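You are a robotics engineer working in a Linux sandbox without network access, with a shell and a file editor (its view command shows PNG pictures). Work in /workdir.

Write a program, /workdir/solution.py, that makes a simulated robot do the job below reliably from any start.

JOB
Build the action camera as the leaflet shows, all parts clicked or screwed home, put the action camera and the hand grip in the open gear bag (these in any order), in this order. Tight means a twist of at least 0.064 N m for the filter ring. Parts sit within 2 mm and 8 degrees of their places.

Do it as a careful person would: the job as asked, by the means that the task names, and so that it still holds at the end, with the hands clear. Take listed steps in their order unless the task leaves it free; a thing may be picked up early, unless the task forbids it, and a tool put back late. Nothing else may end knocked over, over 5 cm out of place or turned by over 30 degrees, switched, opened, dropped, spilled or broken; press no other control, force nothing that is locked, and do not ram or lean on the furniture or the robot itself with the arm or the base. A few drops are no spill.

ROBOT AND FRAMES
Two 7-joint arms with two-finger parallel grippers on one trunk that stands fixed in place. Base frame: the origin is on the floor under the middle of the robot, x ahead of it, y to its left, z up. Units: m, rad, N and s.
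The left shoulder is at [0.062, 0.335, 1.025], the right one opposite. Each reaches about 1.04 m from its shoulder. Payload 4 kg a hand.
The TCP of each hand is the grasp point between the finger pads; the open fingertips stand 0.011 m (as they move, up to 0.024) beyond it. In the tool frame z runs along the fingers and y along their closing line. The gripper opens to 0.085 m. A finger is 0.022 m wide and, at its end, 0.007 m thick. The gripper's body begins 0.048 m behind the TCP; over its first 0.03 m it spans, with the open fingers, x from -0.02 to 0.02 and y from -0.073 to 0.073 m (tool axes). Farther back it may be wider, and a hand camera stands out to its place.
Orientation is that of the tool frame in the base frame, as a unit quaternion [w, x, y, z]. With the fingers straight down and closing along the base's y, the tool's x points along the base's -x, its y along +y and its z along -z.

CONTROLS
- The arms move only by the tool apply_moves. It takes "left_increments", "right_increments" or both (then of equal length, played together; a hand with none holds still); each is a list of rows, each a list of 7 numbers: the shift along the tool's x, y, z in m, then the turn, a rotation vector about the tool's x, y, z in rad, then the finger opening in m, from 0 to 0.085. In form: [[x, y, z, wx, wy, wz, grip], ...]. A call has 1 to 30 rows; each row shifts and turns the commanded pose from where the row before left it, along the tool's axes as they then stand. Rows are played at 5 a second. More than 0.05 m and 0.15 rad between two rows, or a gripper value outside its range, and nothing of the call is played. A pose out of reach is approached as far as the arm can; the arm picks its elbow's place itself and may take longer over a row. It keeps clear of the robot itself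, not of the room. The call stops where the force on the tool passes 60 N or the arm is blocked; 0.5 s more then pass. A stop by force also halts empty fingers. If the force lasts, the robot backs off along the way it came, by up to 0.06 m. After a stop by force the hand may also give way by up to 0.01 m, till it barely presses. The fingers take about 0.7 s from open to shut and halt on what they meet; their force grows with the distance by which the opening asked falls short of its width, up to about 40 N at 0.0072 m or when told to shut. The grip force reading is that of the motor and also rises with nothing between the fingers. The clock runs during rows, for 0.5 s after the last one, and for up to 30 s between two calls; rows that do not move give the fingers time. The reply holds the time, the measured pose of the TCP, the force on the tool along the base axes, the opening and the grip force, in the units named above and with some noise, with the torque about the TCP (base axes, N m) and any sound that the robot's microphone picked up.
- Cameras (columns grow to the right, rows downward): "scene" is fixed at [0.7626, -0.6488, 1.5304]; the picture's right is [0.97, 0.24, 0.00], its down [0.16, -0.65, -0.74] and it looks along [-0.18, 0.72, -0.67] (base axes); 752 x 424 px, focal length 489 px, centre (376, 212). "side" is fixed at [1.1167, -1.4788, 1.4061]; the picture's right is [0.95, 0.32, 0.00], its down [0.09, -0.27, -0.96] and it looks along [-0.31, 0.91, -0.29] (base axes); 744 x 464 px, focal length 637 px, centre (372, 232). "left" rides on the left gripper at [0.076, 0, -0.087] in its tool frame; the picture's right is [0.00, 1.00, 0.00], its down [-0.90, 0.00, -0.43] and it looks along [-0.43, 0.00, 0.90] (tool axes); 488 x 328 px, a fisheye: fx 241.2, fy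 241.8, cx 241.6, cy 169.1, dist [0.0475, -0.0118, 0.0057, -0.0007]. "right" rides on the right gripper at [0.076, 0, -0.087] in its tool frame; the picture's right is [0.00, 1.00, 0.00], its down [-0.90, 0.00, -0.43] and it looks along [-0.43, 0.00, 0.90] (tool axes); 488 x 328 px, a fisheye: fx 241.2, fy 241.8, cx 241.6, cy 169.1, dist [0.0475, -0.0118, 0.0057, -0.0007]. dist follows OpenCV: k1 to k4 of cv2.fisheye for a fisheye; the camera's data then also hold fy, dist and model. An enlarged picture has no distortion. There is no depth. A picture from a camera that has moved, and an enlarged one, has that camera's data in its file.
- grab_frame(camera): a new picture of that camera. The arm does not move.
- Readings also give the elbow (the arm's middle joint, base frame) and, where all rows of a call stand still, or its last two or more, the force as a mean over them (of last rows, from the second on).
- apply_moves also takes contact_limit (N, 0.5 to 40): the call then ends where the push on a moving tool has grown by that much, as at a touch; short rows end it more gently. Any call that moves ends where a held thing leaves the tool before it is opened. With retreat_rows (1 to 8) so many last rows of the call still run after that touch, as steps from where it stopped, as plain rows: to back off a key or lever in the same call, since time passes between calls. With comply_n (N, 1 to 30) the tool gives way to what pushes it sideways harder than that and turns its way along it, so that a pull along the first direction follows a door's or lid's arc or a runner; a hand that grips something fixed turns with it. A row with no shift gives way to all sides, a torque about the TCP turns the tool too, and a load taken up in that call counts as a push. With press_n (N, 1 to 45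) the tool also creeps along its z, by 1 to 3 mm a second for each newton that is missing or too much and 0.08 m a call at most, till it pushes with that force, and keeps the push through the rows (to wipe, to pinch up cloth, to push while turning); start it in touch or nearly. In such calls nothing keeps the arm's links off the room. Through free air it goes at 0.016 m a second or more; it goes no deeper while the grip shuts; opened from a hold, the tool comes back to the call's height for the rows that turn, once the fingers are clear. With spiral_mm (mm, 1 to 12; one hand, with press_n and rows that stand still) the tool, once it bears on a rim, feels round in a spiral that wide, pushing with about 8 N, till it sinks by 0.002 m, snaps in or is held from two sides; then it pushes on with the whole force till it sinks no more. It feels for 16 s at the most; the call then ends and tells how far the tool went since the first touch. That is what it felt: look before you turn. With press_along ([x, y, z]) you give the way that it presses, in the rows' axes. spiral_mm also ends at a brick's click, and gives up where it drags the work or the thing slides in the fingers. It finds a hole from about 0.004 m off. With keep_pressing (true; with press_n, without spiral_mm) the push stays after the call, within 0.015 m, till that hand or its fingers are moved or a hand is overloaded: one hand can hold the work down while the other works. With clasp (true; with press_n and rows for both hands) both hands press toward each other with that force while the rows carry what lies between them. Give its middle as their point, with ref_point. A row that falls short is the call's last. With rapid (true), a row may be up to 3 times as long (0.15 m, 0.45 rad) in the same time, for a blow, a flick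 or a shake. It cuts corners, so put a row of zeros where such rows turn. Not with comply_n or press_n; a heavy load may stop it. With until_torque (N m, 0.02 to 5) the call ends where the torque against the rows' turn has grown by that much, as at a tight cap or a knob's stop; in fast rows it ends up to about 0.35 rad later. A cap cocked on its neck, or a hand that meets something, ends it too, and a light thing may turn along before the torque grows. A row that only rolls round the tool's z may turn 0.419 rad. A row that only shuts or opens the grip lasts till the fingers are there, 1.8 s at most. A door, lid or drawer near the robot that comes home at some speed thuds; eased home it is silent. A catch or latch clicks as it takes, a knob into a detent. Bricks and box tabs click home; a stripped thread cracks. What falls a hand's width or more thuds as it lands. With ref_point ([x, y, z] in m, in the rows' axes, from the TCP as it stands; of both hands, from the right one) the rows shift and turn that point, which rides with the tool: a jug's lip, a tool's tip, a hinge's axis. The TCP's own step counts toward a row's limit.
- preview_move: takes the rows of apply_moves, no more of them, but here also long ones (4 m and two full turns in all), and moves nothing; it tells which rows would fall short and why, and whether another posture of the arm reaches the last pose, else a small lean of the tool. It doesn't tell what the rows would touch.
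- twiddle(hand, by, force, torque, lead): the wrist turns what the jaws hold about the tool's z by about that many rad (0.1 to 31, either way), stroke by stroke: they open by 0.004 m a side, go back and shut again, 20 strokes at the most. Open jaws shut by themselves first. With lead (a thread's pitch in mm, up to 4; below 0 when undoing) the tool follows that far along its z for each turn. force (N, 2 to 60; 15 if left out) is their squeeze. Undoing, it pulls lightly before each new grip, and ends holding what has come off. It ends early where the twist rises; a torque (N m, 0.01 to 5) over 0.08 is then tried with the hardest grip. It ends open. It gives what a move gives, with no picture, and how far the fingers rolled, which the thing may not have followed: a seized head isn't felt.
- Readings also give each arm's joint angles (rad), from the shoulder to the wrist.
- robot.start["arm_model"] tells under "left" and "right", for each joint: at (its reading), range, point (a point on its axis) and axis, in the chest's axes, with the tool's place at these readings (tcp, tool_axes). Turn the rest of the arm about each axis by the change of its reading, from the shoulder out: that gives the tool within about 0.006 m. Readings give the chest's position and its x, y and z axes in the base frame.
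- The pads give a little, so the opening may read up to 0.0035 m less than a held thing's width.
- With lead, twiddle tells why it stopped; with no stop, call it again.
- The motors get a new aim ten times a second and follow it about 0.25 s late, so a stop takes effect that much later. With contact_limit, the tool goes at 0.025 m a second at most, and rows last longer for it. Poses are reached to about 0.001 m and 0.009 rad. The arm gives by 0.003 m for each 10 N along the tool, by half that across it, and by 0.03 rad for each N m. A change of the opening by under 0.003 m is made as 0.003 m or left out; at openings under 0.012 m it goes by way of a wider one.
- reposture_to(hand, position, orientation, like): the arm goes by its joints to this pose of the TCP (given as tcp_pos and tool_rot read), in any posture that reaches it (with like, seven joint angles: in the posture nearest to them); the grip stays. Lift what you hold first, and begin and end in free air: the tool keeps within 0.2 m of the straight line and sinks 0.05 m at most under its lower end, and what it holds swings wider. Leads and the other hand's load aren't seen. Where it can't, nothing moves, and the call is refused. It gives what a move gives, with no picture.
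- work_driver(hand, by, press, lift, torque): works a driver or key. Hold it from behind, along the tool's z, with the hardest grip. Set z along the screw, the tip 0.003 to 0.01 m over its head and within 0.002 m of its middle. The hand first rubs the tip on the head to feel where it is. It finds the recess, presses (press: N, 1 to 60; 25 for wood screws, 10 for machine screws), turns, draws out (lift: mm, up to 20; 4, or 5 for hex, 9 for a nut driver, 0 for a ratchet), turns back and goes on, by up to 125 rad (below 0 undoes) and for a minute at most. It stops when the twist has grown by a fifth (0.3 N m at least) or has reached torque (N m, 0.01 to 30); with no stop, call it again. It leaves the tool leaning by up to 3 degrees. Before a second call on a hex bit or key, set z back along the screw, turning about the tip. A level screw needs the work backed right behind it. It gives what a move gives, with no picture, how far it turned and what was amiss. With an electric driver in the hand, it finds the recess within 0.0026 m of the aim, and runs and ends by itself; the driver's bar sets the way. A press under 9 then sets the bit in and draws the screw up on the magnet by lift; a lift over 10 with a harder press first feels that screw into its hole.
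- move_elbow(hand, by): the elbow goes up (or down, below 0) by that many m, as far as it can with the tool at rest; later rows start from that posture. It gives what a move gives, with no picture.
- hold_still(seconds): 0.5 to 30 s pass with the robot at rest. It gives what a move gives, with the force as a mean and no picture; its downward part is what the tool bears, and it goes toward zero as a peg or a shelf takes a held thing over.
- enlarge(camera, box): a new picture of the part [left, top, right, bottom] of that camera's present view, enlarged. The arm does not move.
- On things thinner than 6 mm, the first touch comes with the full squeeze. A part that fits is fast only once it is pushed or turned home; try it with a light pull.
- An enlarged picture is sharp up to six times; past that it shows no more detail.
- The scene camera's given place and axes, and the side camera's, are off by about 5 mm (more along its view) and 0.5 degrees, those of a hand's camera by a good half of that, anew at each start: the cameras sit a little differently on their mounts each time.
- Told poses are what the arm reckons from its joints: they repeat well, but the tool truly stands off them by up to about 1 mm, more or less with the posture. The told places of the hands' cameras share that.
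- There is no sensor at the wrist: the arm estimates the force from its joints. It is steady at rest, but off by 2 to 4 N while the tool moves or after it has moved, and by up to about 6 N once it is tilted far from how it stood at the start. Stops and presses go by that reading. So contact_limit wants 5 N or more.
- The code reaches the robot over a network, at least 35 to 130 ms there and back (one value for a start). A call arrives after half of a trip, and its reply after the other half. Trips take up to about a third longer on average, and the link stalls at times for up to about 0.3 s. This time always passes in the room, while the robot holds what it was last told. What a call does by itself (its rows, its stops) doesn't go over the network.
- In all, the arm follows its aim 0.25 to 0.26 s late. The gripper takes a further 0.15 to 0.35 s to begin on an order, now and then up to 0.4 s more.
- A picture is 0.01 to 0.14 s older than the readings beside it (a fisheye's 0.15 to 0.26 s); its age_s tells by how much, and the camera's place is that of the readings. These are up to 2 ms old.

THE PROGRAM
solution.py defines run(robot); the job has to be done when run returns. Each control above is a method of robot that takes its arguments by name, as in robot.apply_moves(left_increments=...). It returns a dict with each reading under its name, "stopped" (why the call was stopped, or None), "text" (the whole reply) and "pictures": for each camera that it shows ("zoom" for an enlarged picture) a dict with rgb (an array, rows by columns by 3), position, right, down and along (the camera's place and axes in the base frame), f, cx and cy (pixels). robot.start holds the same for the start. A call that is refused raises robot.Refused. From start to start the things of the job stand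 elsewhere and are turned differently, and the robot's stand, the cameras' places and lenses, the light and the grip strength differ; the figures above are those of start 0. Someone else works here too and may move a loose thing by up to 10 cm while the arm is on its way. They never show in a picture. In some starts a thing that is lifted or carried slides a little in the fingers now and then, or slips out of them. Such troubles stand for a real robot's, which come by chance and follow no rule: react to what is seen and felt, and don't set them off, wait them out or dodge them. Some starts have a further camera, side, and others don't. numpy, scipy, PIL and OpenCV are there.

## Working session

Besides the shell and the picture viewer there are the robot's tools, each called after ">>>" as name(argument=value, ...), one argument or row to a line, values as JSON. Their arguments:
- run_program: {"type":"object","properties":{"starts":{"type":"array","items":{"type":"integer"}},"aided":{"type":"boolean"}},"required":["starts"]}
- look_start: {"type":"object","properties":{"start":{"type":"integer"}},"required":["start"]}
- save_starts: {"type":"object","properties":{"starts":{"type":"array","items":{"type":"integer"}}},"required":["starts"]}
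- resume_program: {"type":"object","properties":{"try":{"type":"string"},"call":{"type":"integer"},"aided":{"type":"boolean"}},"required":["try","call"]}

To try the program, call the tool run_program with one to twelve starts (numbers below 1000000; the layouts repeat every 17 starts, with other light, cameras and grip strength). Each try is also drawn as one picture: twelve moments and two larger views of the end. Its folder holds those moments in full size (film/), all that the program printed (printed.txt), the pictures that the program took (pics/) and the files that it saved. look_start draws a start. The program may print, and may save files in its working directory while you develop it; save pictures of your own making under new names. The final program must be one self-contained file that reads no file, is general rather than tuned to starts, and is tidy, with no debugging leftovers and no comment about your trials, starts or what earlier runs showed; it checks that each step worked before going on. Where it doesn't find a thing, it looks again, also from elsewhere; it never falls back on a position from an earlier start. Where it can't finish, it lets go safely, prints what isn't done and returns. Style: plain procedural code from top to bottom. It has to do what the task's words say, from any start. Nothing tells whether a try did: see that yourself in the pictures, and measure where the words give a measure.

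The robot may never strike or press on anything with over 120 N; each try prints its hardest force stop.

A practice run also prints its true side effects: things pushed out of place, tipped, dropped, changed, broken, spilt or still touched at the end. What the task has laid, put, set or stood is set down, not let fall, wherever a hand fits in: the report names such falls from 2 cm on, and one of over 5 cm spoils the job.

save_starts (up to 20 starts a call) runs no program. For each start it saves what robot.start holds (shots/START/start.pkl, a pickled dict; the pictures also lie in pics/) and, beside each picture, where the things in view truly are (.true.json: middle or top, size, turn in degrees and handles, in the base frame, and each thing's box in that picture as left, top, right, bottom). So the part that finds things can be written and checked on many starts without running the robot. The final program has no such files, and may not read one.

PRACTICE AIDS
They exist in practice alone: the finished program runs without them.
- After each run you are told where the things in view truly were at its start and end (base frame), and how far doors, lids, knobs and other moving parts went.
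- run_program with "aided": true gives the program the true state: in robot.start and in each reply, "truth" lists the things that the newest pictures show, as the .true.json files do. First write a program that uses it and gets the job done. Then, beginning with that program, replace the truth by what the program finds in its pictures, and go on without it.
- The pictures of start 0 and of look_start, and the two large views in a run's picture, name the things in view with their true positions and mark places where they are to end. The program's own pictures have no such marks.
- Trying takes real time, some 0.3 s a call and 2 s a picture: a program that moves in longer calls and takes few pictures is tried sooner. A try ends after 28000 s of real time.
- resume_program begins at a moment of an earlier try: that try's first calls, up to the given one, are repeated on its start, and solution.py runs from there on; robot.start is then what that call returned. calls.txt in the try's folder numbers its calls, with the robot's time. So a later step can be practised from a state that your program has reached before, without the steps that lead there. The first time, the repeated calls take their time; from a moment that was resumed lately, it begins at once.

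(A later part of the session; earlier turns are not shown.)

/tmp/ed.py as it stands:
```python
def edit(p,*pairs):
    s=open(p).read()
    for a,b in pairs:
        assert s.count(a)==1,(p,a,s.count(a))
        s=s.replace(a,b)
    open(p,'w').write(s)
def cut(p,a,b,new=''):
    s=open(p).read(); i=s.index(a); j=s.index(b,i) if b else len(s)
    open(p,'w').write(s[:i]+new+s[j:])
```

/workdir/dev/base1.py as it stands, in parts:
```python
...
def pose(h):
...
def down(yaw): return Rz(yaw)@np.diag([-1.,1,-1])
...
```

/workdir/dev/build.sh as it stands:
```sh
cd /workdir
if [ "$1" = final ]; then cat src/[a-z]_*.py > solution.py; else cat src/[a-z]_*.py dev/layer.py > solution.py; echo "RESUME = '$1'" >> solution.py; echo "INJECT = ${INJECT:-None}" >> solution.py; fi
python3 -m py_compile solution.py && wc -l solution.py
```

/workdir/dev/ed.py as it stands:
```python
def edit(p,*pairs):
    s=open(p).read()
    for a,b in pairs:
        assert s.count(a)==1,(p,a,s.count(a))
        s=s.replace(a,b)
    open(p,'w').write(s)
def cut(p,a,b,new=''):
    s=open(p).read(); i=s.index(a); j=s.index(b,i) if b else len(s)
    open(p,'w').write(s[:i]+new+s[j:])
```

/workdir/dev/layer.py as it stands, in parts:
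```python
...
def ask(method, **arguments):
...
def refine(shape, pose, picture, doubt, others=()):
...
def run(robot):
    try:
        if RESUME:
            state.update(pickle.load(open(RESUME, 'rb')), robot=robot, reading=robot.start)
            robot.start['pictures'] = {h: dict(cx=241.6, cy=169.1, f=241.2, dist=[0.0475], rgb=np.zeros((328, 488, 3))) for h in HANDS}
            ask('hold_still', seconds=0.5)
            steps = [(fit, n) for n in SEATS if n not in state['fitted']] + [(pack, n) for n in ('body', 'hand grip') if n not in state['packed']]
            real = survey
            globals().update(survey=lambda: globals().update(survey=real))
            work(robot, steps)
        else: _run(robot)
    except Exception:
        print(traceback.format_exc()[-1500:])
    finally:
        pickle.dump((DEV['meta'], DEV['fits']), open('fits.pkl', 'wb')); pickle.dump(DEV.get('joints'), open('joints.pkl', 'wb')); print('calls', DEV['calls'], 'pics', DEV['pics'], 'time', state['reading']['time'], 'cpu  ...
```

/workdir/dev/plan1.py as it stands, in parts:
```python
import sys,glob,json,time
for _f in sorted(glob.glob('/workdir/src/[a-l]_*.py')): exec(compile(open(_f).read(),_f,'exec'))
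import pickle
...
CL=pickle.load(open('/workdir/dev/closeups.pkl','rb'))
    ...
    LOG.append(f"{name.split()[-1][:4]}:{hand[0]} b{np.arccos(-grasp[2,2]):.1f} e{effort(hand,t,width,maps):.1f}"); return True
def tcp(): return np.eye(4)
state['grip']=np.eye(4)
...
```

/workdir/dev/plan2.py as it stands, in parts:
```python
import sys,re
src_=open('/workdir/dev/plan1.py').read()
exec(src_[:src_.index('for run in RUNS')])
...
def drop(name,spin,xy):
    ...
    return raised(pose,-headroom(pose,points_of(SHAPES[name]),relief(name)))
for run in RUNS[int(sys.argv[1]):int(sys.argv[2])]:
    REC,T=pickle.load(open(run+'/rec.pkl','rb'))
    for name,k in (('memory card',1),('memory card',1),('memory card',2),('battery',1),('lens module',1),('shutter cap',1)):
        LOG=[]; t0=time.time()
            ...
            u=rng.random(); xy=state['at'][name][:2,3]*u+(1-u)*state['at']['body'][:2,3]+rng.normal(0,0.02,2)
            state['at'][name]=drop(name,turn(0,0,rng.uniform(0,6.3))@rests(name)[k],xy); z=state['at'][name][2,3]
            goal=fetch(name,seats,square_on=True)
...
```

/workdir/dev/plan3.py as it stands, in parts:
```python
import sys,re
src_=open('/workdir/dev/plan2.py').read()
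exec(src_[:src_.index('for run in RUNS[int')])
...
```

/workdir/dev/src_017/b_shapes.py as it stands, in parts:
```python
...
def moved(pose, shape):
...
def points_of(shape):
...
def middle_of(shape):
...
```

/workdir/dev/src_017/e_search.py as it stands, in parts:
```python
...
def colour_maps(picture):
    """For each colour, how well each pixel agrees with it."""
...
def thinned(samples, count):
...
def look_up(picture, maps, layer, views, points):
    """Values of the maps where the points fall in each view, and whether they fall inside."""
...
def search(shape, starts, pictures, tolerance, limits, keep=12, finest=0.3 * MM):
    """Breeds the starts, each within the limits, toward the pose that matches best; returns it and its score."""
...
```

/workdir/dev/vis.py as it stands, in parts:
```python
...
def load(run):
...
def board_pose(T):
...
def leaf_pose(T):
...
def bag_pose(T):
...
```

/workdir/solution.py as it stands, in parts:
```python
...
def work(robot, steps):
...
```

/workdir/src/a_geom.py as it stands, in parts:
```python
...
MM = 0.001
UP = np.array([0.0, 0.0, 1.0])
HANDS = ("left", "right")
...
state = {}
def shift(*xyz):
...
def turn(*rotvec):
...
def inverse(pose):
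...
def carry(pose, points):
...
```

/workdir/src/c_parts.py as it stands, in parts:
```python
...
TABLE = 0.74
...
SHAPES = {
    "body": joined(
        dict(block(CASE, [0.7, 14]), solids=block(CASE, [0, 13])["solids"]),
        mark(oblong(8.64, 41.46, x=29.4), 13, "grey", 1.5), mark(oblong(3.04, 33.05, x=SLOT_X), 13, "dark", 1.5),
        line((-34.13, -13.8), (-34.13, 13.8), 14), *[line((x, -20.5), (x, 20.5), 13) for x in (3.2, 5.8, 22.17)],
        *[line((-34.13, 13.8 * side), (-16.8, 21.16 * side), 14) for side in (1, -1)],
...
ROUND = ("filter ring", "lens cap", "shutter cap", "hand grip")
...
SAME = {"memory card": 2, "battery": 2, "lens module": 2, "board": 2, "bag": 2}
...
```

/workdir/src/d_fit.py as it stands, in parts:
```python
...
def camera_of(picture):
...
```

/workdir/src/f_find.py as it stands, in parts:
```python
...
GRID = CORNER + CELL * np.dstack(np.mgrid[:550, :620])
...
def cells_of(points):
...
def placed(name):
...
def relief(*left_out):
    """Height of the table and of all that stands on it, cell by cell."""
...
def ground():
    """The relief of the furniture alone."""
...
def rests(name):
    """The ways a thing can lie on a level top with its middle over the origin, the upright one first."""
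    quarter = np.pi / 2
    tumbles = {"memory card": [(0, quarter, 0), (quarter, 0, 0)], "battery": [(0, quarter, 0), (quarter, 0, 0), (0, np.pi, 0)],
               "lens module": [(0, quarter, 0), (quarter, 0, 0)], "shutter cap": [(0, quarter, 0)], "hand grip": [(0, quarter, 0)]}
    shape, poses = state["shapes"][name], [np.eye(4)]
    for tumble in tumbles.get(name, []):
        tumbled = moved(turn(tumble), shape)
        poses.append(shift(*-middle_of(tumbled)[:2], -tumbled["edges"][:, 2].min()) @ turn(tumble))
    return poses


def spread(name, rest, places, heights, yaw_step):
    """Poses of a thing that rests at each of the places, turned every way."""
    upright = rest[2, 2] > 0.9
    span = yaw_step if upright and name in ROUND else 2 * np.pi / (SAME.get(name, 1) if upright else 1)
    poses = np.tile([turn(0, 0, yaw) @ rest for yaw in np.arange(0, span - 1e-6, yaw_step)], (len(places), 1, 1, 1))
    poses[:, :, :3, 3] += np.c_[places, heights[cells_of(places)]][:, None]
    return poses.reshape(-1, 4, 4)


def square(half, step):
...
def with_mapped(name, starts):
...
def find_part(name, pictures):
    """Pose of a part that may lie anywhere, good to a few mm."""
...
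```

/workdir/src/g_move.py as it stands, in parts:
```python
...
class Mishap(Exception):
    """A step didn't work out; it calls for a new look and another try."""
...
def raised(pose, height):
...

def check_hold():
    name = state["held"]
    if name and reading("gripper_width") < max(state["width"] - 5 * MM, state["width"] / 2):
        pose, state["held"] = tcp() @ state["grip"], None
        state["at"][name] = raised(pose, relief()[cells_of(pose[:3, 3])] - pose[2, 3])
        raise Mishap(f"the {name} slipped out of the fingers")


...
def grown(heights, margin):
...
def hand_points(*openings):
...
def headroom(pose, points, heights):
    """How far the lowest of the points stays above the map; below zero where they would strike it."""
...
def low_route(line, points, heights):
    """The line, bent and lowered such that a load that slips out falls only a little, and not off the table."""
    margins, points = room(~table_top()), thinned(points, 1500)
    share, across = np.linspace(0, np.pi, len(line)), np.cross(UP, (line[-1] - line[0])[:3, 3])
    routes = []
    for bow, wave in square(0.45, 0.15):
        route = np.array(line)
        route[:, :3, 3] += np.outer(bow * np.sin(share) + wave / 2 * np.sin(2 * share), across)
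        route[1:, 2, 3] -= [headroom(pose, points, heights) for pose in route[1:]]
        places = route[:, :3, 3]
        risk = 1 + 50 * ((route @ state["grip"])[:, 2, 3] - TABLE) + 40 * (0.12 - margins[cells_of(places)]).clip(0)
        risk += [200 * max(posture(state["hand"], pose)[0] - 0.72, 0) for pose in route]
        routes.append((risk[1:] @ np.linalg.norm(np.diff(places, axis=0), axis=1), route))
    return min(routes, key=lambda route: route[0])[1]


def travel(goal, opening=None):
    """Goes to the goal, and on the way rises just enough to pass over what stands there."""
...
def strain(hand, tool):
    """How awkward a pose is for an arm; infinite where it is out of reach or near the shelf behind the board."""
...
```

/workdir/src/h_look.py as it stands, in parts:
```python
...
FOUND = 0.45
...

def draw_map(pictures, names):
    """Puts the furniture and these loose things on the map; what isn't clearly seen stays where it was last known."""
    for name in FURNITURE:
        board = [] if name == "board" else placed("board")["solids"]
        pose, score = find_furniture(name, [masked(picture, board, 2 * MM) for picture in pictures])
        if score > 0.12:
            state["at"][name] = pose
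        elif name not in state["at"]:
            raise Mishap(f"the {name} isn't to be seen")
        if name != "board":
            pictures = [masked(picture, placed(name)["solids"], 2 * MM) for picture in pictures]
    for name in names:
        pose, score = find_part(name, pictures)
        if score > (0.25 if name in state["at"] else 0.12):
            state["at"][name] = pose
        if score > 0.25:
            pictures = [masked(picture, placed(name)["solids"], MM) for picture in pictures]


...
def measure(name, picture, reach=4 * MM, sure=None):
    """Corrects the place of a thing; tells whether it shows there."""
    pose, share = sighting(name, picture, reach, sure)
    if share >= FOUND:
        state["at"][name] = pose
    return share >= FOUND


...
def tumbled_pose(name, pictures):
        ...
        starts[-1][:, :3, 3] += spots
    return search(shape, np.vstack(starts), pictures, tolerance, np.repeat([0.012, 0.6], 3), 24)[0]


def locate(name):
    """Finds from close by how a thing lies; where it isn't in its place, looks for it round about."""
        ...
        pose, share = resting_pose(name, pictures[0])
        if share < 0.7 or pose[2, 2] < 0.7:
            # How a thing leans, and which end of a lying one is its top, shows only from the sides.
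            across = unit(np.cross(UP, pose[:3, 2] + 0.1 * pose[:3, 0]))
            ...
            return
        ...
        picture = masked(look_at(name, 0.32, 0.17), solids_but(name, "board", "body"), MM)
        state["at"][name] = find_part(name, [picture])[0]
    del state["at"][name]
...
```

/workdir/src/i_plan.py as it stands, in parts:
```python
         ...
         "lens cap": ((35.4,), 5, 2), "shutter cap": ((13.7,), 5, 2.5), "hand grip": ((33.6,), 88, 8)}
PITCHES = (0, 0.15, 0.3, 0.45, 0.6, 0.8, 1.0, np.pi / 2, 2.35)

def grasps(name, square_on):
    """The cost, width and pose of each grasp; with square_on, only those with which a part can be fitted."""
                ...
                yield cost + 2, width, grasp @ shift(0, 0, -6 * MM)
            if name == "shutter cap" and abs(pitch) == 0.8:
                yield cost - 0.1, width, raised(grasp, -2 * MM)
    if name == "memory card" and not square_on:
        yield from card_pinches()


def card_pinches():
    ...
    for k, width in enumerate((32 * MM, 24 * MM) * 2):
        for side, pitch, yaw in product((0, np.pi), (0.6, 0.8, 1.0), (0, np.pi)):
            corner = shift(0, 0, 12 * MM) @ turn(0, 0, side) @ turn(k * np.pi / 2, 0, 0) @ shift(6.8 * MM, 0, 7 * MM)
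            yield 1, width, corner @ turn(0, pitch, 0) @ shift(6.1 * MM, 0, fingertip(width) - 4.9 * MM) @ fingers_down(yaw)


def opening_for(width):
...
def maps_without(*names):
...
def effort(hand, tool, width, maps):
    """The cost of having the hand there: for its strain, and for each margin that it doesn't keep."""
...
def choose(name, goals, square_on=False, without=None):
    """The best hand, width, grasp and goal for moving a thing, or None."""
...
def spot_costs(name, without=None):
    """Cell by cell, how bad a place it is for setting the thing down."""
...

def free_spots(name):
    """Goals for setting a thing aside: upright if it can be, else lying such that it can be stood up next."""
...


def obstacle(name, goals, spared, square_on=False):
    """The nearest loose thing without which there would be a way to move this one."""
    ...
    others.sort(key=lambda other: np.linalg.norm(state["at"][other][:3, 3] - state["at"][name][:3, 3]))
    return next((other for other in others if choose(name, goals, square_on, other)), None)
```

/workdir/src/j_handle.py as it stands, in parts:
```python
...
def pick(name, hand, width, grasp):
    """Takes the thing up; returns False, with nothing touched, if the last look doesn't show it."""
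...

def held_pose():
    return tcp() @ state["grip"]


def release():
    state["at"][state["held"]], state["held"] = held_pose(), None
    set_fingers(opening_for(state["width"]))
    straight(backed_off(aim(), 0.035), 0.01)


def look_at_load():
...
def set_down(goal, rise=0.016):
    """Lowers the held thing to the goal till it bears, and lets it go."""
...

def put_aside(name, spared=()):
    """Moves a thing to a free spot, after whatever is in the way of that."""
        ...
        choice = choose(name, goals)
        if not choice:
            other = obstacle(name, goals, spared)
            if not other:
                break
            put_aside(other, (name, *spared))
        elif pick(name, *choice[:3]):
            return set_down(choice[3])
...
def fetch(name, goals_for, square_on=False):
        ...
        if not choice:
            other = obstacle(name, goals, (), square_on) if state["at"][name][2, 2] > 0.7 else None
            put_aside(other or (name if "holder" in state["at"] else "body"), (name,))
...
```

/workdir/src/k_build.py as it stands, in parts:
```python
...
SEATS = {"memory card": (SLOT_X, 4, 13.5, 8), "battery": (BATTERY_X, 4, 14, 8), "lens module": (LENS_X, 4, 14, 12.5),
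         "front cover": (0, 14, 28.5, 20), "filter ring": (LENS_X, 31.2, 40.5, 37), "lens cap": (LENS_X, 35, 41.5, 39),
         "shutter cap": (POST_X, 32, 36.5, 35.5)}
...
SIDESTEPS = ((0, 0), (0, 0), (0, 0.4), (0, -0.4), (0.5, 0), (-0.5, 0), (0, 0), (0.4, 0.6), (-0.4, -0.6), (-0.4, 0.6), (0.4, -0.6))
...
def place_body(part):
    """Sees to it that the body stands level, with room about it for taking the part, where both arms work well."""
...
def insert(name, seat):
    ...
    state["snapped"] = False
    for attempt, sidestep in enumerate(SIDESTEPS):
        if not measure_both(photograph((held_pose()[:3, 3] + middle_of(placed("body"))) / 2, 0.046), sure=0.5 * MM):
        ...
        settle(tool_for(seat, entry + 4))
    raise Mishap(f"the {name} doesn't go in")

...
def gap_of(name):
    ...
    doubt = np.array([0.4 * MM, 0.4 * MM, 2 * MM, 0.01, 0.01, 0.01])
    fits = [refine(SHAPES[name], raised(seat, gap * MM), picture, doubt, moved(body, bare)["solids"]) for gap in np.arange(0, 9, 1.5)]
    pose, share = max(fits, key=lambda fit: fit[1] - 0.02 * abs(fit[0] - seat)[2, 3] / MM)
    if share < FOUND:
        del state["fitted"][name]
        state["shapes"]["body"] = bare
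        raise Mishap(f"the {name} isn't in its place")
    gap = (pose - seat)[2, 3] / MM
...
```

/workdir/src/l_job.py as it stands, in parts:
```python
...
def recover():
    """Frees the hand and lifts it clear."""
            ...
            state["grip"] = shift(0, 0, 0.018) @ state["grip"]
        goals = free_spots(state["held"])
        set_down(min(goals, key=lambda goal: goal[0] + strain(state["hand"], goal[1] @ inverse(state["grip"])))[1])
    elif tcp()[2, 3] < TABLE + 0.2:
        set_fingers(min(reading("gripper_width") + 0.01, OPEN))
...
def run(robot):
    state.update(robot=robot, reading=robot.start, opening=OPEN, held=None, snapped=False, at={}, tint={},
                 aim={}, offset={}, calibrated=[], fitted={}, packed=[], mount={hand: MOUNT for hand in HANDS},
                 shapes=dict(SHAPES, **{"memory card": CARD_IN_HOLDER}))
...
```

```bash
cd /workdir/dev; python3 - <<'E'
exec(open('ed.py').read())
S='/workdir/src/'
cut(S+'f_find.py','    quarter = np.pi / 2\n    tumbles','        tumbled = moved','''    sides = [(0, 1, 0), (1, 0, 0), (0, -1, 0), (-1, 0, 0)][:1 if name in ROUND else 4 // SAME.get(name, 1)]
    shape, poses = state["shapes"][name], [np.eye(4)]
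    for tumble in np.pi / 2 * np.array(sides + [(0, 2, 0)] * (name == "battery")):
''')
edit(S+'f_find.py',('''def spread(name''','''def overturned(name, pose):
    return pose @ shift(2 * middle_of(SHAPES[name])) @ turn(np.pi, 0, 0)


def spread(name'''))
edit(S+'g_move.py',
('''falls only a little, and not off the table."""''','''falls only a little, beside things and not off the table."""'''),
('''square(0.45, 0.15)''','''square(0.6, 0.15)'''),
('''        places = route[:, :3, 3]
        risk = 1 + 50 * ((route @ state["grip"])[:, 2, 3] - TABLE) + 40 * (0.12 - margins[cells_of(places)]).clip(0)
''','''        places = (route @ state["grip"])[:, :3, 3]
        risk = 1 + 50 * (places[:, 2] - TABLE) + 6 * (heights[cells_of(places)] > TABLE + 0.02)
        risk += 40 * (0.12 - margins[cells_of(places)]).clip(0)
'''),
('''np.diff(places, axis=0)''','''np.diff(route[:, :3, 3], axis=0)'''))
edit(S+'h_look.py',
('''def draw_map(pictures''','''def same_way_up(name, pose, known):
    """Where the way up of a part was found by feel, it is kept, since the part looks the same from both ends."""
    return overturned(name, pose) if name in state["felt"] and pose[:3, 2] @ known[:3, 2] < -0.7 else pose


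def draw_map(pictures'''),
('''            state["at"][name] = pose
        if score > 0.25:''','''            state["at"][name] = same_way_up(name, pose, state["at"].get(name, pose))
        if score > 0.25:'''),
('''search(shape, np.vstack(starts), pictures, tolerance''','''search(shape, with_mapped(name, np.vstack(starts)), pictures, tolerance'''),
('''def locate(name):''','''def in_its_colours(name, pose, picture):
    paint, view = thinned(state["shapes"][name]["paint"], 200), inverse(camera_of(picture)) @ pose
    paint = paint[((inverse(view)[:3, 3] - paint[:, :3]) * paint[:, 3:6]).sum(1) > 0]
    agreement, within, _ = look_up(picture, colour_maps(picture), lambda x, y: paint[:, 6].astype(int), view[None], paint[:, :3])
    return (agreement * within).sum() > 0.1 * within.sum()


def locate(name):'''),
('''        if share < 0.7 or pose[2, 2] < 0.7:
''','''        if share < 0.7 or min(pose[2, 2], known[2, 2]) < 0.99 or not in_its_colours(name, pose, pictures[0]):
'''),
('''        if share >= FOUND:
            state["at"][name] = pose
            return
        state["at"][name] = known''','''        if share >= FOUND and any(in_its_colours(name, pose, picture) for picture in pictures):
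            state["at"][name] = same_way_up(name, pose, known)
            return
        state["at"][name] = known'''),
('''= find_part(name, [picture])[0]''','''= same_way_up(name, find_part(name, [picture])[0], known)'''))
edit(S+'i_plan.py',
('''np.pi / 2, 2.35)''','''np.pi / 2, 2.15, 2.35, 2.55)'''),
('''                yield cost - 0.1, width, raised(grasp, -2 * MM)
''','''                yield cost - 0.1, width, raised(grasp, -2 * MM)
            if name == "hand grip" and abs(pitch) == np.pi / 2:
                yield from ((cost + 1, width, raised(grasp, drop)) for drop in (-0.038, -0.074))
'''),
('''        for side, pitch, yaw in product((0, np.pi), (0.6, 0.8, 1.0), (0, np.pi)):''','''        for side, (cost, pitch), yaw in product((0, np.pi), ((1, 0.8), (2, 0.6), (4, 1.0)), (0, np.pi)):'''),
('''            yield 1, width, corner''','''            yield cost, width, corner'''))
cut(S+'i_plan.py','def free_spots(name):','def obstacle(','''def upright_spots(name):
    """Goals for standing a thing on a free and level spot."""
    floor, here = ground(), held_pose() if state["held"] else state["at"][name]
    costs, goals = spot_costs(name) + 2 * np.linalg.norm(GRID - here[:2, 3], axis=2), []
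    while len(goals) < 8 * 12 and costs.min() < np.inf:
        cell = np.unravel_index(costs.argmin(), costs.shape)
        for yaw in np.arange(12) * np.pi / 6:
            goal = shift(*GRID[cell], floor[cell]) @ turn(0, 0, yaw)
            # The cover fits one way round only, and the wrist can't always make the half turn.
            askew = 1 - goal[:3, 0] @ state["at"].get("body", goal)[:3, 0] if name == "front cover" else 0
            goals.append((costs[cell] + askew, goal))
        costs[np.linalg.norm(GRID - GRID[cell], axis=2) < 0.04] = np.inf
    return goals


def propped_spots():
    """Goals for the card, which doesn't stand by itself: leaning on either side of its holder."""
    leaning = [state["at"]["holder"] @ turn(0, 0, side) @ shift(10.2 * MM, 0, 0.2 * MM) @ turn(0, -0.2, 0) for side in (0, np.pi)]
    return [(0, goal @ turn(0, 0, yaw)) for goal in leaning for yaw in (0, np.pi)
            if headroom(goal, points_of(SHAPES["memory card"]), grown(relief("memory card", "holder"), 4 * MM)) > -3 * MM]


def free_spots(name):
    """Goals for setting a thing aside: upright if it can be, else lying such that it can be stood up next."""
    spots, maps, points = upright_spots(name), maps_without(name), points_of(state["shapes"][name])
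    goals = propped_spots() if name == "memory card" else spots + [(cost + 5, raised(goal, 4 * MM)) for cost, goal in spots]
    if (held_pose() if state["held"] else state["at"][name])[2, 2] > 0.9:
        return goals
    righting = [(cost, hand, width, grasp) for hand in HANDS for cost, width, grasp in grasps(name, False)
                if -0.85 < grasp[2, 2] < -0.5 and any(effort(hand, goal @ grasp, width, maps) < np.inf for _, goal in goals)]
    for (spot_cost, spot), rest in product(spots, rests(name)[1:]):
        if headroom(spot @ rest, points, maps[0]) > -2 * MM:
            costs = [cost + effort(hand, spot @ rest @ grasp, width, maps) for cost, hand, width, grasp in righting]
            goals.append((spot_cost + 10 + min(costs, default=np.inf), spot @ rest))
    return goals


''')
edit(S+'j_handle.py',
('''def put_aside(name''','''def tip_out(name):
    """Tips the body till the part falls out that lies too deep in it to be gripped."""
    tips = [turn(spin) for spin in ((2, 0, 0), (-2, 0, 0), (0, 2, 0), (0, -2, 0))]
    tips = [raised(tip, height - carry(tip, points_of(SHAPES["body"]))[:, 2].min()) for tip in tips for height in (0.008, 0.02)]
    del state["at"][name]
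    choice = choose("body", [(cost + 40 * tip[2, 3], spot @ tip) for cost, spot in upright_spots("body") for tip in tips])
    if choice and pick("body", *choice[:3]):
        travel(choice[3] @ inverse(state["grip"]))
        mouth = carry(choice[3], 0.025 * UP)
        state["at"][name] = shift(*mouth[:2], ground()[cells_of(mouth)])


def put_aside(name'''),
('''        if not choice:
            other = obstacle(name, goals, spared)
''','''        if not choice:
            if name == "memory card" and (abs(carry(inverse(state["at"]["body"]), middle_of(placed(name)))) < (0.034, 0.021, 1)).all():
                tip_out(name)
                raise Mishap(f"the {name} had fallen into the body")
            other = obstacle(name, goals, spared)
'''))
edit(S+'k_build.py',
('''enumerate(SIDESTEPS):''','''enumerate(SIDESTEPS[:6 if name in ROUND else None]):'''),
('''    raise Mishap(f"the {name} doesn't go in")''','''    if name in ROUND:
        # It looks much the same from both ends, and must be upside down.
        recover()
        state["at"][name] = overturned(name, state["at"][name])
        state["felt"].append(name)
    raise Mishap(f"the {name} doesn't go in")'''),
('''    fits = [refine(SHAPES[name], raised(seat, gap * MM), picture, doubt, moved(body, bare)["solids"]) for gap in np.arange(0, 9, 1.5)]
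''','''    # The card has play in its slot.
    leans = np.linspace(-0.1, 0.1, 5) if name == "memory card" else [0]
    fits = [refine(SHAPES[name], raised(seat, gap * MM) @ turn(0, lean, 0), picture, doubt, moved(body, bare)["solids"])
            for gap in np.arange(0, 9, 1.5) for lean in leans]
'''),
('''        state["shapes"]["body"] = bare
''','''        state["shapes"]["body"], state["at"][name] = bare, seat
'''))
edit(S+'l_job.py',
('''calibrated=[], fitted={}''','''calibrated=[], felt=[], fitted={}'''),
('''        goals = free_spots(state["held"])
        set_down(min(goals, key=lambda goal: goal[0] + strain(state["hand"], goal[1] @ inverse(state["grip"])))[1])
''','''        hand, maps, options = state["hand"], maps_without(), []
        for cost, goal in free_spots(state["held"]):
            tool = goal @ inverse(state["grip"])
            options.append((min(cost + effort(hand, tool, state["width"], maps), 50 + strain(hand, tool)), goal))
        cost, goal = min(options, key=lambda option: option[0], default=(np.inf, None))
        set_down(goal if cost < np.inf else fallen(state["held"]))
'''))
E
grep -n 'state\["at"\]\[name\] = raised(pose, relief' ../src/g_move.py
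```

```text
72:        state["at"][name] = raised(pose, relief()[cells_of(pose[:3, 3])] - pose[2, 3])
```

```bash
cd /workdir/dev; python3 - <<'E'
exec(open('ed.py').read())
S='/workdir/src/'
edit(S+'j_handle.py',('''def held_pose():
    return tcp() @ state["grip"]


''',''))
edit(S+'g_move.py',('''def check_hold():''','''def held_pose():
    return tcp() @ state["grip"]


def lowered_load():
    """The pose in which the held thing would bear on what is straight below it."""
    return raised(held_pose(), -headroom(held_pose(), points_of(state["shapes"][state["held"]]), relief()))


def check_hold():'''),
('''        pose, state["held"] = tcp() @ state["grip"], None
        state["at"][name] = raised(pose, relief()[cells_of(pose[:3, 3])] - pose[2, 3])
''','''        state["at"][name], state["held"] = lowered_load(), None
'''))
edit(S+'l_job.py',('fallen(state["held"])','lowered_load()'))
edit('plan2.py',("('shutter cap',1)):","('shutter cap',1),('front cover',-1),('filter ring',-1),('lens cap',-1),('shutter cap',-1)):"),
("@rests(name)[k],xy)","@(rests(name)[k] if k>0 else turn(np.pi,0,0)),xy)"),
("LOG=[]\n            u=","LOG=[]\n            if k<0: state['at']['body']=state['at']['body']\n            u="))
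edit('plan1.py',("def tcp(): return","def tip_out(name): raise Mishap('TIP')\ndef tcp(): return"))
E
time sh par.sh plan2.py > /tmp/p2.txt; grep -c . /tmp/p2.txt; grep 'FAIL\|Error' /tmp/p2.txt | cut -c1-250; awk '{print $NF}' /tmp/p2.txt | sort -n | tail -3
```

```text
Still running in the background as job /tmp/bash_jobs.1000/719c08cbf832 (pid 7517).
```

```bash
cat /tmp/bash_jobs.1000/719c08cbf832/stdout /tmp/bash_jobs.1000/719c08cbf832/stderr; grep -- ' -1 ' /tmp/p2.txt | head -12 | cut -c1-200; grep card /tmp/p2.txt | head -12 | cut -c1-200
```

```text
170
0 card 2 0.765 FAIL the memory card can't be got at 5s
1 ring -1 0.772 FAIL the filter ring can't be got at 11s
1  cap -1 0.759 FAIL the lens cap can't be got at 8s
1  cap -1 0.758 FAIL the shutter cap can't be got at 15s
2 card 2 0.765 FAIL the memory card can't be got at 1s
2  cap -1 0.758 FAIL the shutter cap can't be got at 7s
3  cap -1 0.771 FAIL the shutter cap can't be got at 9s
5  cap -1 0.759 FAIL the lens cap can't be got at 6s
5  cap -1 0.758 FAIL the shutter cap can't be got at 6s
6 card 1 0.750 FAIL the memory card can't be got at 3s
6 card 2 0.765 FAIL the memory card can't be got at 3s
6  cap -1 0.759 FAIL the lens cap can't be got at 7s
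6  cap -1 0.758 FAIL the shutter cap can't be got at 8s
7 card 2 0.765 FAIL the memory card can't be got at 2s
7 ring -1 0.759 FAIL the filter ring can't be got at 6s
7  cap -1 0.758 FAIL the shutter cap can't be got at 7s
8  cap -1 0.759 FAIL the lens cap can't be got at 5s
8  cap -1 0.758 FAIL the shutter cap can't be got at 7s
9  cap -1 0.771 FAIL the shutter cap can't be got at 9s
10  cap -1 0.758 FAIL the shutter cap can't be got at 12s
11 card 1 0.750 FAIL the memory card can't be got at 6s
11 card 1 0.750 FAIL the memory card can't be got at 4s
11 card 2 0.778 FAIL TIP 3s
11 ring -1 0.772 FAIL the filter ring can't be got at 7s
11  cap -1 0.758 FAIL the shutter cap can't be got at 9s
12  cap -1 0.759 FAIL the lens cap can't be got at 7s
12  cap -1 0.758 FAIL the shutter cap can't be got at 9s
13 card 2 0.778 FAIL TIP 2s
13 ring -1 0.759 FAIL the filter ring can't be got at 7s
13  cap -1 0.758 FAIL the shutter cap can't be got at 8s
14 card 1 0.750 FAIL the memory card can't be got at 4s
14 card 2 0.765 FAIL the memory card can't be got at 3s
14 ring -1 0.759 FAIL the filter ring can't be got at 7s
15 card 1 0.750 FAIL the memory card can't be got at 5s
15 card 2 0.774 FAIL the memory card can't be got at 4s
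15 ring -1 0.759 FAIL the filter ring can't be got at 9s
15  cap -1 0.758 FAIL the shutter cap can't be got at 8s
16 card 2 0.765 FAIL the memory card can't be got at 4s
16  cap -1 0.758 FAIL the shutter cap can't be got at 10s
22s
25s
28s

real	11m16.444s
user	21m28.056s
sys	0m27.305s
0 over -1 0.771 cove:r b2.5 e0.4>(0.773L) e1.2 | cove:l b0.8 e0.8>(0.749) e0.8 | cove:r b0.0 e0.5 9s
0 ring -1 0.759 ring:r b2.5 e1.7>(0.763L) e1.0 | ring:l b1.0 e0.5>(0.753) e1.0 | ring:r b0.0 e0.0 13s
0  cap -1 0.772 cap:r b2.5 e0.6>(0.767L) e1.0 | cap:l b0.6 e1.3>(0.749) e0.5 | cap:r b0.0 e0.1 15s
0  cap -1 0.771 cap:r b2.4 e2.5>(0.756L) e0.6 | cap:r b0.8 e0.9>(0.753) e0.7 | cap:r b0.0 e0.0 18s
1 over -1 0.779 cove:l b2.1 e1.3>(0.773L) e0.4 | cove:r b0.6 e1.1>(0.749) e0.6 | cove:r b0.0 e0.0 9s
1 ring -1 0.772 FAIL the filter ring can't be got at 11s
1  cap -1 0.759 FAIL the lens cap can't be got at 8s
1  cap -1 0.758 FAIL the shutter cap can't be got at 15s
2 over -1 0.776 cove:r b2.4 e0.6>(0.786L) e0.9 | cove:r b0.8 e0.9>(0.749) e0.7 | cove:r b0.0 e0.1 6s
2 ring -1 0.759 ring:l b2.5 e0.6>(0.763L) e1.2 | ring:l b0.6 e1.1>(0.749) e0.6 | ring:l b0.0 e0.0 13s
2  cap -1 0.759 cap:l b2.5 e0.6>(0.767L) e1.0 | cap:l b0.6 e1.3>(0.749) e0.6 | cap:l b0.0 e0.0 13s
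2  cap -1 0.758 FAIL the shutter cap can't be got at 7s
0 card 1 0.759 card:l b1.6 e1.8>(0.750L) e1.0 | card:r b0.8 e0.8>(0.749) e1.0 | card:l b0.0 e0.1 7s
0 card 1 0.759 card:l b2.3 e0.6>(0.750L) e0.8 | card:r b0.8 e0.6>(0.749) e1.0 | card:l b0.0 e0.1 7s
0 card 2 0.765 FAIL the memory card can't be got at 5s
1 card 1 0.750 card:r b0.8 e1.4>(0.749) e0.4 | card:r b0.0 e0.0 4s
1 card 1 0.750 card:r b1.6 e0.7>(0.750L) e1.5 | card:r b0.8 e1.3>(0.749) e0.6 | card:r b0.0 e0.0 6s
1 card 2 0.778 card:r b1.6 e0.7>(0.750L) e2.1 | card:l b0.6 e1.2>(0.749) e0.8 | card:l b0.0 e0.3 6s
2 card 1 0.750 card:l b1.6 e1.1>(0.750L) e0.6 | card:r b0.6 e1.4>(0.749) e1.0 | card:r b0.0 e0.1 1s
2 card 1 0.750 modu:r b0.0 e0.0>(0.749) e0.0 | card:l b0.8 e1.0>(0.750L) e0.6 | card:l b0.8 e0.9>(0.749) e0.4 | card:l b0.0 e0.2 3s
2 card 2 0.765 FAIL the memory card can't be got at 1s
3 card 1 0.759 card:r b2.1 e0.5>(0.750L) e0.4 | card:r b0.8 e0.9>(0.749) e0.8 | card:r b0.0 e0.6 4s
3 card 1 0.786 card:l b0.8 e0.6>(0.750L) e1.2 | card:r b1.0 e0.8>(0.749) e1.6 | card:r b0.0 e0.6 5s
3 card 2 0.765 card:r b1.6 e2.1>(0.750L) e0.9 | card:r b1.0 e1.6>(0.749) e1.8 | card:r b0.0 e0.6 6s
```

```bash
cd /workdir/dev; cat > plan3.py <<'E'
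import sys,re
src_=open('/workdir/dev/plan2.py').read()
exec(src_[:src_.index('for run in RUNS[int')])
for L,name,k in eval(sys.argv[2]):
    run=RUNS[L]
    REC,T=pickle.load(open(run+'/rec.pkl','rb')); LOG=[]
    state.update(hand='right',held=None,fitted={},packed=[],shapes=dict(SHAPES))
    state['at']={'board':board_pose(T),'leaflet':leaf_pose(T)@shift(0,-0.096,0),'bag':bag_pose(T),**CL[run[-2:]]}
    state['at']['holder']=state['at']['memory card']
    for n in list(SEATS)[:list(SEATS).index(name)]: del state['at'][n]
    place_body(name)
    xy=(state['at'][name][:2,3]+state['at']['body'][:2,3])/2
    state['at'][name]=drop(name,turn(0,0,1)@(rests(name)[k] if k>0 else turn(np.pi,0,0)),xy)
    goals=free_spots(name); maps=maps_without(name)
    print(L,name,k,'goals',len(goals),'finite',sum(c<np.inf for c,g in goals),'lying finite',sum(c<np.inf for c,g in goals if g[2,2]<.7), 'hand grip dist',np.linalg.norm(state['at']['hand grip'][:2,3]-state['at']['holder'][:2,3]).round(3))
    seen=set()
    for hand in HANDS:
        for c,w,g in grasps(name,False):
            t=state['at'][name]@g
            if strain(hand,t)<np.inf:
                hr=headroom(t,hand_points(w,opening_for(w)),maps[2]); ok=[gg for cc,gg in goals if cc<np.inf and strain(hand,gg@g)<np.inf]
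                best=max([headroom(gg@g,hand_points(w,opening_for(w)),maps[2]) for gg in ok[::3]],default=-1)
                key=(hand,w,round(np.arccos(-g[2,2]),2),hr>MM,best>MM)
                if key not in seen and (hr>-3*MM): seen.add(key); print('   ',hand,w,round(np.arccos(-g[2,2]),2),'pick room %.1f'%(hr*1e3),'goals',len(ok),'room %.1f'%(best*1e3))
E
python3 plan3.py 0 "[(0,'memory card',2),(2,'memory card',2),(14,'memory card',1),(6,'memory card',1),(7,'filter ring',-1),(5,'lens cap',-1),(2,'shutter cap',-1)]" 2>&1 | cut -c1-150
```

```text
0 memory card 2 goals 184 finite 36 lying finite 32 hand grip dist 0.116
    left 0.002 1.57 pick room 0.3 goals 0 room -1000.0
    left 0.024 1.57 pick room -1.7 goals 9 room 3.1
    left 0.024 1.57 pick room 6.0 goals 0 room -1000.0
    right 0.002 1.0 pick room -1.8 goals 0 room -1000.0
    right 0.002 1.57 pick room 0.3 goals 0 room -1000.0
    right 0.002 2.15 pick room 10.8 goals 0 room -1000.0
    right 0.002 2.35 pick room 0.7 goals 0 room -1000.0
2 memory card 2 goals 196 finite 7 lying finite 3 hand grip dist 0.116
    left 0.002 1.0 pick room 10.8 goals 0 room -1000.0
    left 0.002 1.57 pick room 11.8 goals 0 room -1000.0
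    left 0.024 1.57 pick room 9.4 goals 0 room -1000.0
    left 0.024 1.57 pick room 0.2 goals 0 room -1000.0
    right 0.002 0.8 pick room 1.6 goals 0 room -1000.0
    right 0.002 1.0 pick room 10.8 goals 0 room -1000.0
    right 0.002 1.57 pick room 11.8 goals 0 room -1000.0
    right 0.002 2.15 pick room 10.8 goals 0 room -1000.0
    right 0.002 2.55 pick room 1.4 goals 0 room -1000.0
    right 0.002 2.35 pick room 9.5 goals 0 room -1000.0
    right 0.024 1.57 pick room 6.7 goals 0 room -1000.0
14 memory card 1 goals 180 finite 21 lying finite 17 hand grip dist 0.056
    left 0.032 0.8 pick room 3.0 goals 3 room 3.0
    left 0.032 1.0 pick room 3.1 goals 4 room 3.1
    left 0.032 2.34 pick room 3.0 goals 5 room -43.1
    left 0.032 2.34 pick room 3.0 goals 4 room 1.7
    left 0.032 2.54 pick room 3.1 goals 3 room -126.1
    left 0.032 2.14 pick room 3.1 goals 6 room -19.6
    left 0.032 2.14 pick room 3.1 goals 4 room 3.1
6 memory card 1 goals 196 finite 11 lying finite 7 hand grip dist 0.081
    left 0.032 0.8 pick room 3.0 goals 0 room -1000.0
    left 0.032 1.0 pick room 3.1 goals 1 room 3.1
    left 0.032 1.0 pick room 3.1 goals 0 room -1000.0
    left 0.032 2.14 pick room 3.1 goals 1 room 3.1
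    right 0.024 1.57 pick room 3.0 goals 0 room -1000.0
7 filter ring -1 goals 288 finite 269 lying finite 77 hand grip dist 0.132
    left 0.028800000000000003 2.35 pick room 0.3 goals 0 room -1000.0
    left 0.028800000000000003 2.55 pick room 1.9 goals 0 room -1000.0
    left 0.028800000000000003 2.15 pick room -1.5 goals 30 room 11.4
    left 0.028800000000000003 2.35 pick room 0.3 goals 15 room 9.8
    left 0.028800000000000003 2.55 pick room 1.9 goals 5 room 8.0
    left 0.028800000000000003 2.15 pick room -1.5 goals 20 room -0.6
    right 0.028800000000000003 2.35 pick room 0.3 goals 0 room -1000.0
    right 0.028800000000000003 2.55 pick room 1.9 goals 0 room -1000.0
    right 0.028800000000000003 2.15 pick room -1.5 goals 0 room -1000.0
5 lens cap -1 goals 288 finite 281 lying finite 89 hand grip dist 0.115
    left 0.0354 2.35 pick room -0.1 goals 0 room -1000.0
    left 0.0354 2.55 pick room 1.5 goals 29 room 11.2
    left 0.0354 2.55 pick room 1.5 goals 0 room -1000.0
    left 0.0354 2.35 pick room -0.1 goals 39 room 12.9
    left 0.0354 2.15 pick room -1.8 goals 16 room 1.1
    right 0.0354 2.35 pick room -0.1 goals 0 room -1000.0
    right 0.0354 2.55 pick room 1.5 goals 0 room -1000.0
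    right 0.0354 2.15 pick room -1.8 goals 0 room -1000.0
2 shutter cap -1 goals 288 finite 253 lying finite 61 hand grip dist 0.116
    left 0.0137 2.35 pick room 1.1 goals 0 room -1000.0
    left 0.0137 2.55 pick room 1.7 goals 0 room -1000.0
    left 0.0137 2.15 pick room -2.3 goals 0 room -1000.0
    left 0.0137 2.35 pick room -0.5 goals 0 room -1000.0
    left 0.0137 2.55 pick room 0.1 goals 0 room -1000.0
    left 0.0137 2.35 pick room -1.4 goals 10 room 1.5
    right 0.0137 2.35 pick room 1.1 goals 0 room -1000.0
    right 0.0137 2.55 pick room 1.7 goals 0 room -1000.0
    right 0.0137 2.35 pick room -0.5 goals 0 room -1000.0
    right 0.0137 2.55 pick room 0.1 goals 0 room -1000.0
```

```bash
cd /workdir/dev; python3 - <<'E'
exec(open('ed.py').read())
S='/workdir/src/'
edit(S+'i_plan.py',
('''            if name == "shutter cap" and abs(pitch) == 0.8:
                yield cost - 0.1, width, raised(grasp, -2 * MM)
''','''            if name == "shutter cap" and abs(pitch) == 0.8:
                yield cost - 0.1, width, raised(grasp, -2 * MM)
            if name in ROUND and abs(pitch) > 2:
                yield cost + 0.5, width, raised(grasp, -3 * MM)
'''))
cut(S+'i_plan.py','def propped_spots():','def obstacle(','''def propped_spots(without):
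    """Goals for the card, which seldom stands by itself: leaning on either side of its holder."""
    heights = grown(relief("memory card", "holder", without), 4 * MM)
    leaning = [state["at"]["holder"] @ turn(0, 0, side) @ shift(10.2 * MM, 0, 0.2 * MM) @ turn(0, -0.2, 0) for side in (0, np.pi)]
    return [(0, goal @ turn(0, 0, yaw)) for goal in leaning for yaw in (0, np.pi)
            if headroom(goal, points_of(SHAPES["memory card"]), heights) > -3 * MM]


def free_spots(name, without=None):
    """Goals for setting a thing aside: upright if it can be, else lying such that it can be stood up next."""
    spots, maps, points = upright_spots(name), maps_without(name, without), points_of(state["shapes"][name])
    standing = spots + [(cost + 5, raised(goal, 4 * MM)) for cost, goal in spots]
    goals = propped_spots(without) if name == "memory card" else standing
    if (held_pose() if state["held"] else state["at"][name])[2, 2] > 0.9:
        return goals
    righting = [(cost, hand, width, grasp) for hand in HANDS for cost, width, grasp in grasps(name, False)
                if -0.85 < grasp[2, 2] < -0.5 and any(effort(hand, goal @ grasp, width, maps) < np.inf for _, goal in goals)]
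    for (spot_cost, spot), rest in product(spots, rests(name)[1:]):
        if headroom(spot @ rest, points, maps[0]) > -2 * MM:
            costs = [cost + effort(hand, spot @ rest @ grasp, width, maps) for cost, hand, width, grasp in righting]
            goals += [(spot_cost + 10 + min([*costs, 20]), spot @ rest @ turn(0, 0, spin))
                      for spin in np.arange(12 if name in ROUND else 1) * np.pi / 6]
    return goals + [(cost + 25, goal) for cost, goal in spots if name == "memory card"]


''')
edit(S+'i_plan.py',
('''def obstacle(name, goals, spared, square_on=False):''','''def obstacle(name, goals_without, spared, square_on=False):'''),
('''choose(name, goals, square_on, other)), None)''','''choose(name, goals_without(other), square_on, other)), None)'''))
edit(S+'j_handle.py',
('''obstacle(name, goals, spared)''','''obstacle(name, lambda other: free_spots(name, other), spared)'''),
('''obstacle(name, goals, (), square_on)''','''obstacle(name, lambda other: goals, (), square_on)'''))
E
sh par.sh plan2.py > /tmp/p2.txt; grep -c . /tmp/p2.txt; grep 'FAIL\|Error' /tmp/p2.txt | cut -c1-350; awk '{print $NF}' /tmp/p2.txt | sort -n | tail -3
```

```text
Still running in the background as job /tmp/bash_jobs.1000/baab7b32583c (pid 7614).
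```

```bash
cat /tmp/bash_jobs.1000/baab7b32583c/stdout; echo; grep card /tmp/p2.txt | awk -F'|' '{print NF}' | sort | uniq -c; grep card /tmp/p2.txt | awk -F'|' 'NF>3' | cut -c1-260 | head -20
```

```text
170
14 card 1 0.750 FAIL the memory card can't be got at 13s
15 card 1 0.750 FAIL the memory card can't be got at 14s
22s
25s
47s

      2 1
     14 2
     26 3
      6 4
      3 5
2 card 1 0.750 modu:r b0.0 e0.0>(0.749) e0.0 | card:l b0.8 e1.0>(0.750L) e0.6 | card:l b0.8 e0.9>(0.749) e0.4 | card:l b0.0 e0.2 3s
6 card 1 0.750 card:l b2.5 e2.5>(0.750L) e1.1 | card:r b0.6 e1.2>(0.749) e1.4 | grip:r b0.0 e0.1>(0.749) e0.0 | card:r b0.0 e0.4 5s
6 card 1 0.750 card:r b1.6 e0.7>(0.750L) e1.0 | card:l b1.6 e0.4>(0.750L) e1.7 | card:r b0.6 e2.2>(0.749) e1.5 | grip:r b0.0 e0.1>(0.749) e0.0 | card:r b0.0 e0.4 8s
9 card 2 0.778 card:l b1.6 e0.9>(0.750L) e0.6 | card:r b0.8 e1.0>(0.749) e2.2 | grip:r b0.0 e0.0>(0.749) e0.0 | card:r b0.0 e0.0 8s
10 card 1 0.750 body:r b0.0 e0.0>(0.749) e0.0 | card:l b2.3 e0.9>(0.750L) e0.6 | card:l b0.8 e0.6>(0.749) e0.7 | card:l b0.0 e0.1 5s
11 card 1 0.750 body:r b0.2 e0.2>(0.749) e0.0 | card:l b1.6 e0.6>(0.750L) e0.6 | card:r b0.8 e0.9>(0.749) e0.7 | card:r b0.0 e0.0 5s
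11 card 2 0.778 card:r b1.6 e0.2>(0.765L) e0.0 | card:r b1.6 e0.0>(0.765L) e0.0 | card:r b1.6 e0.0>(0.765L) e0.0 | card:l b1.0 e0.6>(0.749) e1.0 | card:r b0.0 e0.0 7s
12 card 2 0.765 card:r b2.1 e0.8>(0.765L) e0.4 | card:l b1.6 e1.0>(0.750L) e0.8 | card:r b0.8 e1.4>(0.749) e0.6 | card:r b0.0 e0.0 8s
14 card 1 0.750 modu:r b0.2 e0.3>(0.749) e0.0 | card:r b2.3 e1.8>(0.750L) e1.0 | card:r b0.8 e0.6>(0.749) e1.7 | grip:r b0.0 e0.0>(0.749) e0.0 | card:r b0.0 e0.3 11s
```

```bash
cd /workdir; python3 - <<'E'
exec(open('dev/ed.py').read())
edit('dev/layer.py',("            ask('hold_still', seconds=0.5)\n","            state.setdefault('felt', []); ask('hold_still', seconds=0.5)\n"),
("            work(robot, steps)\n        else","            work(robot, steps[:STEPS])\n        else"))
edit('dev/build.sh',('echo "INJECT','echo "STEPS = ${STEPS:-None}" >> solution.py; echo "INJECT'))
E
ls runs/020_start{68,71,74,75,80}/state_* | tr '\n' ' ' | sed 's/runs.020_//g'; STEPS=1 sh dev/build.sh /workdir/runs/020_start71/state_64.pkl
```

```text
start68/state_124.pkl start68/state_160.pkl start68/state_213.pkl start68/state_245.pkl start68/state_274.pkl start68/state_303.pkl start68/state_332.pkl start68/state_39.pkl start68/state_97.pkl start71/state_118.pkl start71/state_170.pkl start71/state_200.pkl start71/state_246.pkl start71/state_39.pkl start71/state_64.pkl start74/state_110.pkl start74/state_150.pkl start74/state_300.pkl start74/state_40.pkl start74/state_480.pkl start74/state_511.pkl start74/state_552.pkl start74/state_610.pkl start74/state_65.pkl start74/state_734.pkl start74/state_763.pkl start74/state_799.pkl start74/state_823.pkl start75/state_120.pkl start75/state_157.pkl start75/state_272.pkl start75/state_304.pkl start75/state_336.pkl start75/state_356.pkl start75/state_39.pkl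 start75/state_420.pkl start75/state_447.pkl start75/state_476.pkl start75/state_505.pkl start75/state_534.pkl start75/state_63.pkl start75/state_91.pkl start80/state_110.pkl start80/state_142.pkl start80/state_170.pkl start80/state_205.pkl start80/state_250.pkl start80/state_275.pkl start80/state_41.pkl start80/state_435.pkl start80/state_578.pkl start80/state_66.pkl start80/state_735.pkl start80/state_886.pkl 1825 solution.py
```

>>> resume_program(
  try="020_start71",
  call=64,
  aided=true,
)

```text
start 71: the program ran to its end; ended at 645 s after 175 calls; force stops 0; side effects: none; picture: runs/021_start71/film.png
truly, at the start (base frame, m): action camera middle [0.651, -0.074, 0.756], turned -71.0 degrees; memory card middle [0.58, 0.053, 0.761], turned -46.0 degrees; camera battery middle [0.465, 0.065, 0.761], turned 126.0 degrees; lens module middle [0.584, -0.001, 0.767], turned 13.0 degrees; front cover middle [0.732, -0.127, 0.76], turned 19.0 degrees; filter ring middle [0.663, -0.167, 0.754], turned -46.0 degrees; lens cap middle [0.727, -0.233, 0.754], turned -46.0 degrees; shutter cap middle [0.568, -0.093, 0.753], turned 102.0 degrees; open gear bag middle [0.69, 0.315, 0.794]; hand grip middle [0.423, 0.126, 0.789], turned 1.0 degrees; small work board middle [0.639, -0.071, 0.749], turned -46.0 degrees
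truly, at the end (base frame, m): action camera middle [0.514, 0.022, 0.756], turned -90.0 degrees; memory card middle [0.511, 0.04, 0.754], turned 175.0 degrees; camera battery middle [0.465, 0.065, 0.761], turned 126.0 degrees; lens module middle [0.584, -0.001, 0.767], turned 13.0 degrees; front cover middle [0.732, -0.127, 0.76], turned 19.0 degrees; filter ring middle [0.663, -0.167, 0.754], turned -46.0 degrees; lens cap middle [0.727, -0.233, 0.754], turned -46.0 degrees; shutter cap middle [0.568, -0.093, 0.753], turned 102.0 degrees; open gear bag middle [0.69, 0.315, 0.794]; hand grip middle [0.423, 0.126, 0.789], turned 1.0 degrees; cabin door lever middle [0.644, 0.66, 1.021], turned to -0.0 degrees (shut 0.0, open 40.0)
truly, parts that move: cabin door lever turns from 0 (shut) to 40 (open) degrees: -0 at the start, -0 to -0 on the way, -0 at the end
memory card: the memory card isn't where it was seen
memory card: the memory card isn't where it was seen
memory card: the memory card isn't where it was seen
memory card: the memory card isn't where it was seen
memory card: the memory card isn't where it was seen
memory card: the memory card isn't to be seen
not done: fit the memory card
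calls 175 pics 74 time 645.0 cpu 148 rss 294
```

```bash
cd /workdir; grep -v 'find_furn\|settle\|survey\|find_part [^m]' runs/021_start71/log.txt | cut -c1-180 | head -24; python3 dev/see.py 021_start71 4 400 2 3 4 5- 6 7 8 9-
```

```text
[1] 146s > recover
[1] 146s > fit memory card
[3] 151s  locate body =  <652.5,-73.6,749.1 y-70.9 t0.0> true [0.651, -0.074, 0.756] -71.0 0 [0.92] 0.9s
[5] 155s  locate memory card =  <631.9,-83.3,749.0 y19.1 t0.0> true [0.643, -0.059, 0.754] -164.0 90 [0.87] 0.7s
[5] 155s  > put_aside body [memory card]
[7] 158s   locate body =  <652.3,-73.6,749.6 y-70.9 t0.0> true [0.651, -0.074, 0.756] -71.0 0 [0.94] 0.8s
[7] 158s   > pick body right 0.074 <-0.0,-1.8,18.9 y90.0 t8.6>
[12] 175s    measure body pic4 = True <652.4,-73.8,749.2 y-71.0 t0.1> d=[ 0.16 -0.22 -0.34] [0.8] 0.2s
[14] 178s    guard <650.9,-74.6,771.5 y19.1 t8.7> F [-0.9, 0.8, 1.5] Tz 0.22 w 0.0851 
[17] 182s    TRUTH moved memory card [0.643, -0.059, 0.754] -> [0.643, -0.059, 0.77] 76.0 90
[17] 182s   > set_down <514.0,22.0,749.0 y-90.0 t0.0>
[18] 185s    TRUTH moved memory card [0.643, -0.059, 0.77] -> [0.51, 0.04, 0.766] -10.0 90
[19] 185s    measure_grip pic5 = True d=[-1.25  0.03  3.38] r=[0.01 1.63 0.01] [0.42, 0.81] 0.2s
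[21] 187s    TRUTH moved memory card [0.51, 0.039, 0.766] -> [0.511, 0.039, 0.754] 180.0 90
[21] 187s    guard <514.3,21.5,772.4 y0.1 t7.0> F [-1.1, 0.0, 3.2] Tz 0.01 w 0.0739 
[22] 188s    guard STOP <514.2,21.3,772.3 y-0.0 t7.1> F [-1.5, 0.1, 2.4] Tz 0.13 w 0.0739 
[25] 191s    measure body pic6 = True <515.2,22.3,747.9 y-90.2 t0.1> d=[ 0.45  1.05 -1.32] [0.86] 0.3s
[34] 217s  find_part memory card [pic10] = [<515.9,49.7,762.0 y-85.1 t90.0>,0.319]   0.4s
[43] 244s  find_part memory card [pic14] = [<512.9,52.4,762.0 y-86.1 t90.0>,0.381]   0.5s
[43] 244s  MISHAP the memory card isn't where it was seen
[43] 244s > recover
[52] 264s  find_part memory card [pic15,pic16,pic17,pic18] = [<540.2,27.7,749.0 y-1.1 t0.0>,0.221]   0.6s
[52] 264s > fit memory card
[54] 281s  locate body =  <515.5,22.6,749.5 y-90.1 t0.0> true [0.514, 0.022, 0.756] -90.0 0 [0.94] 0.7s
```

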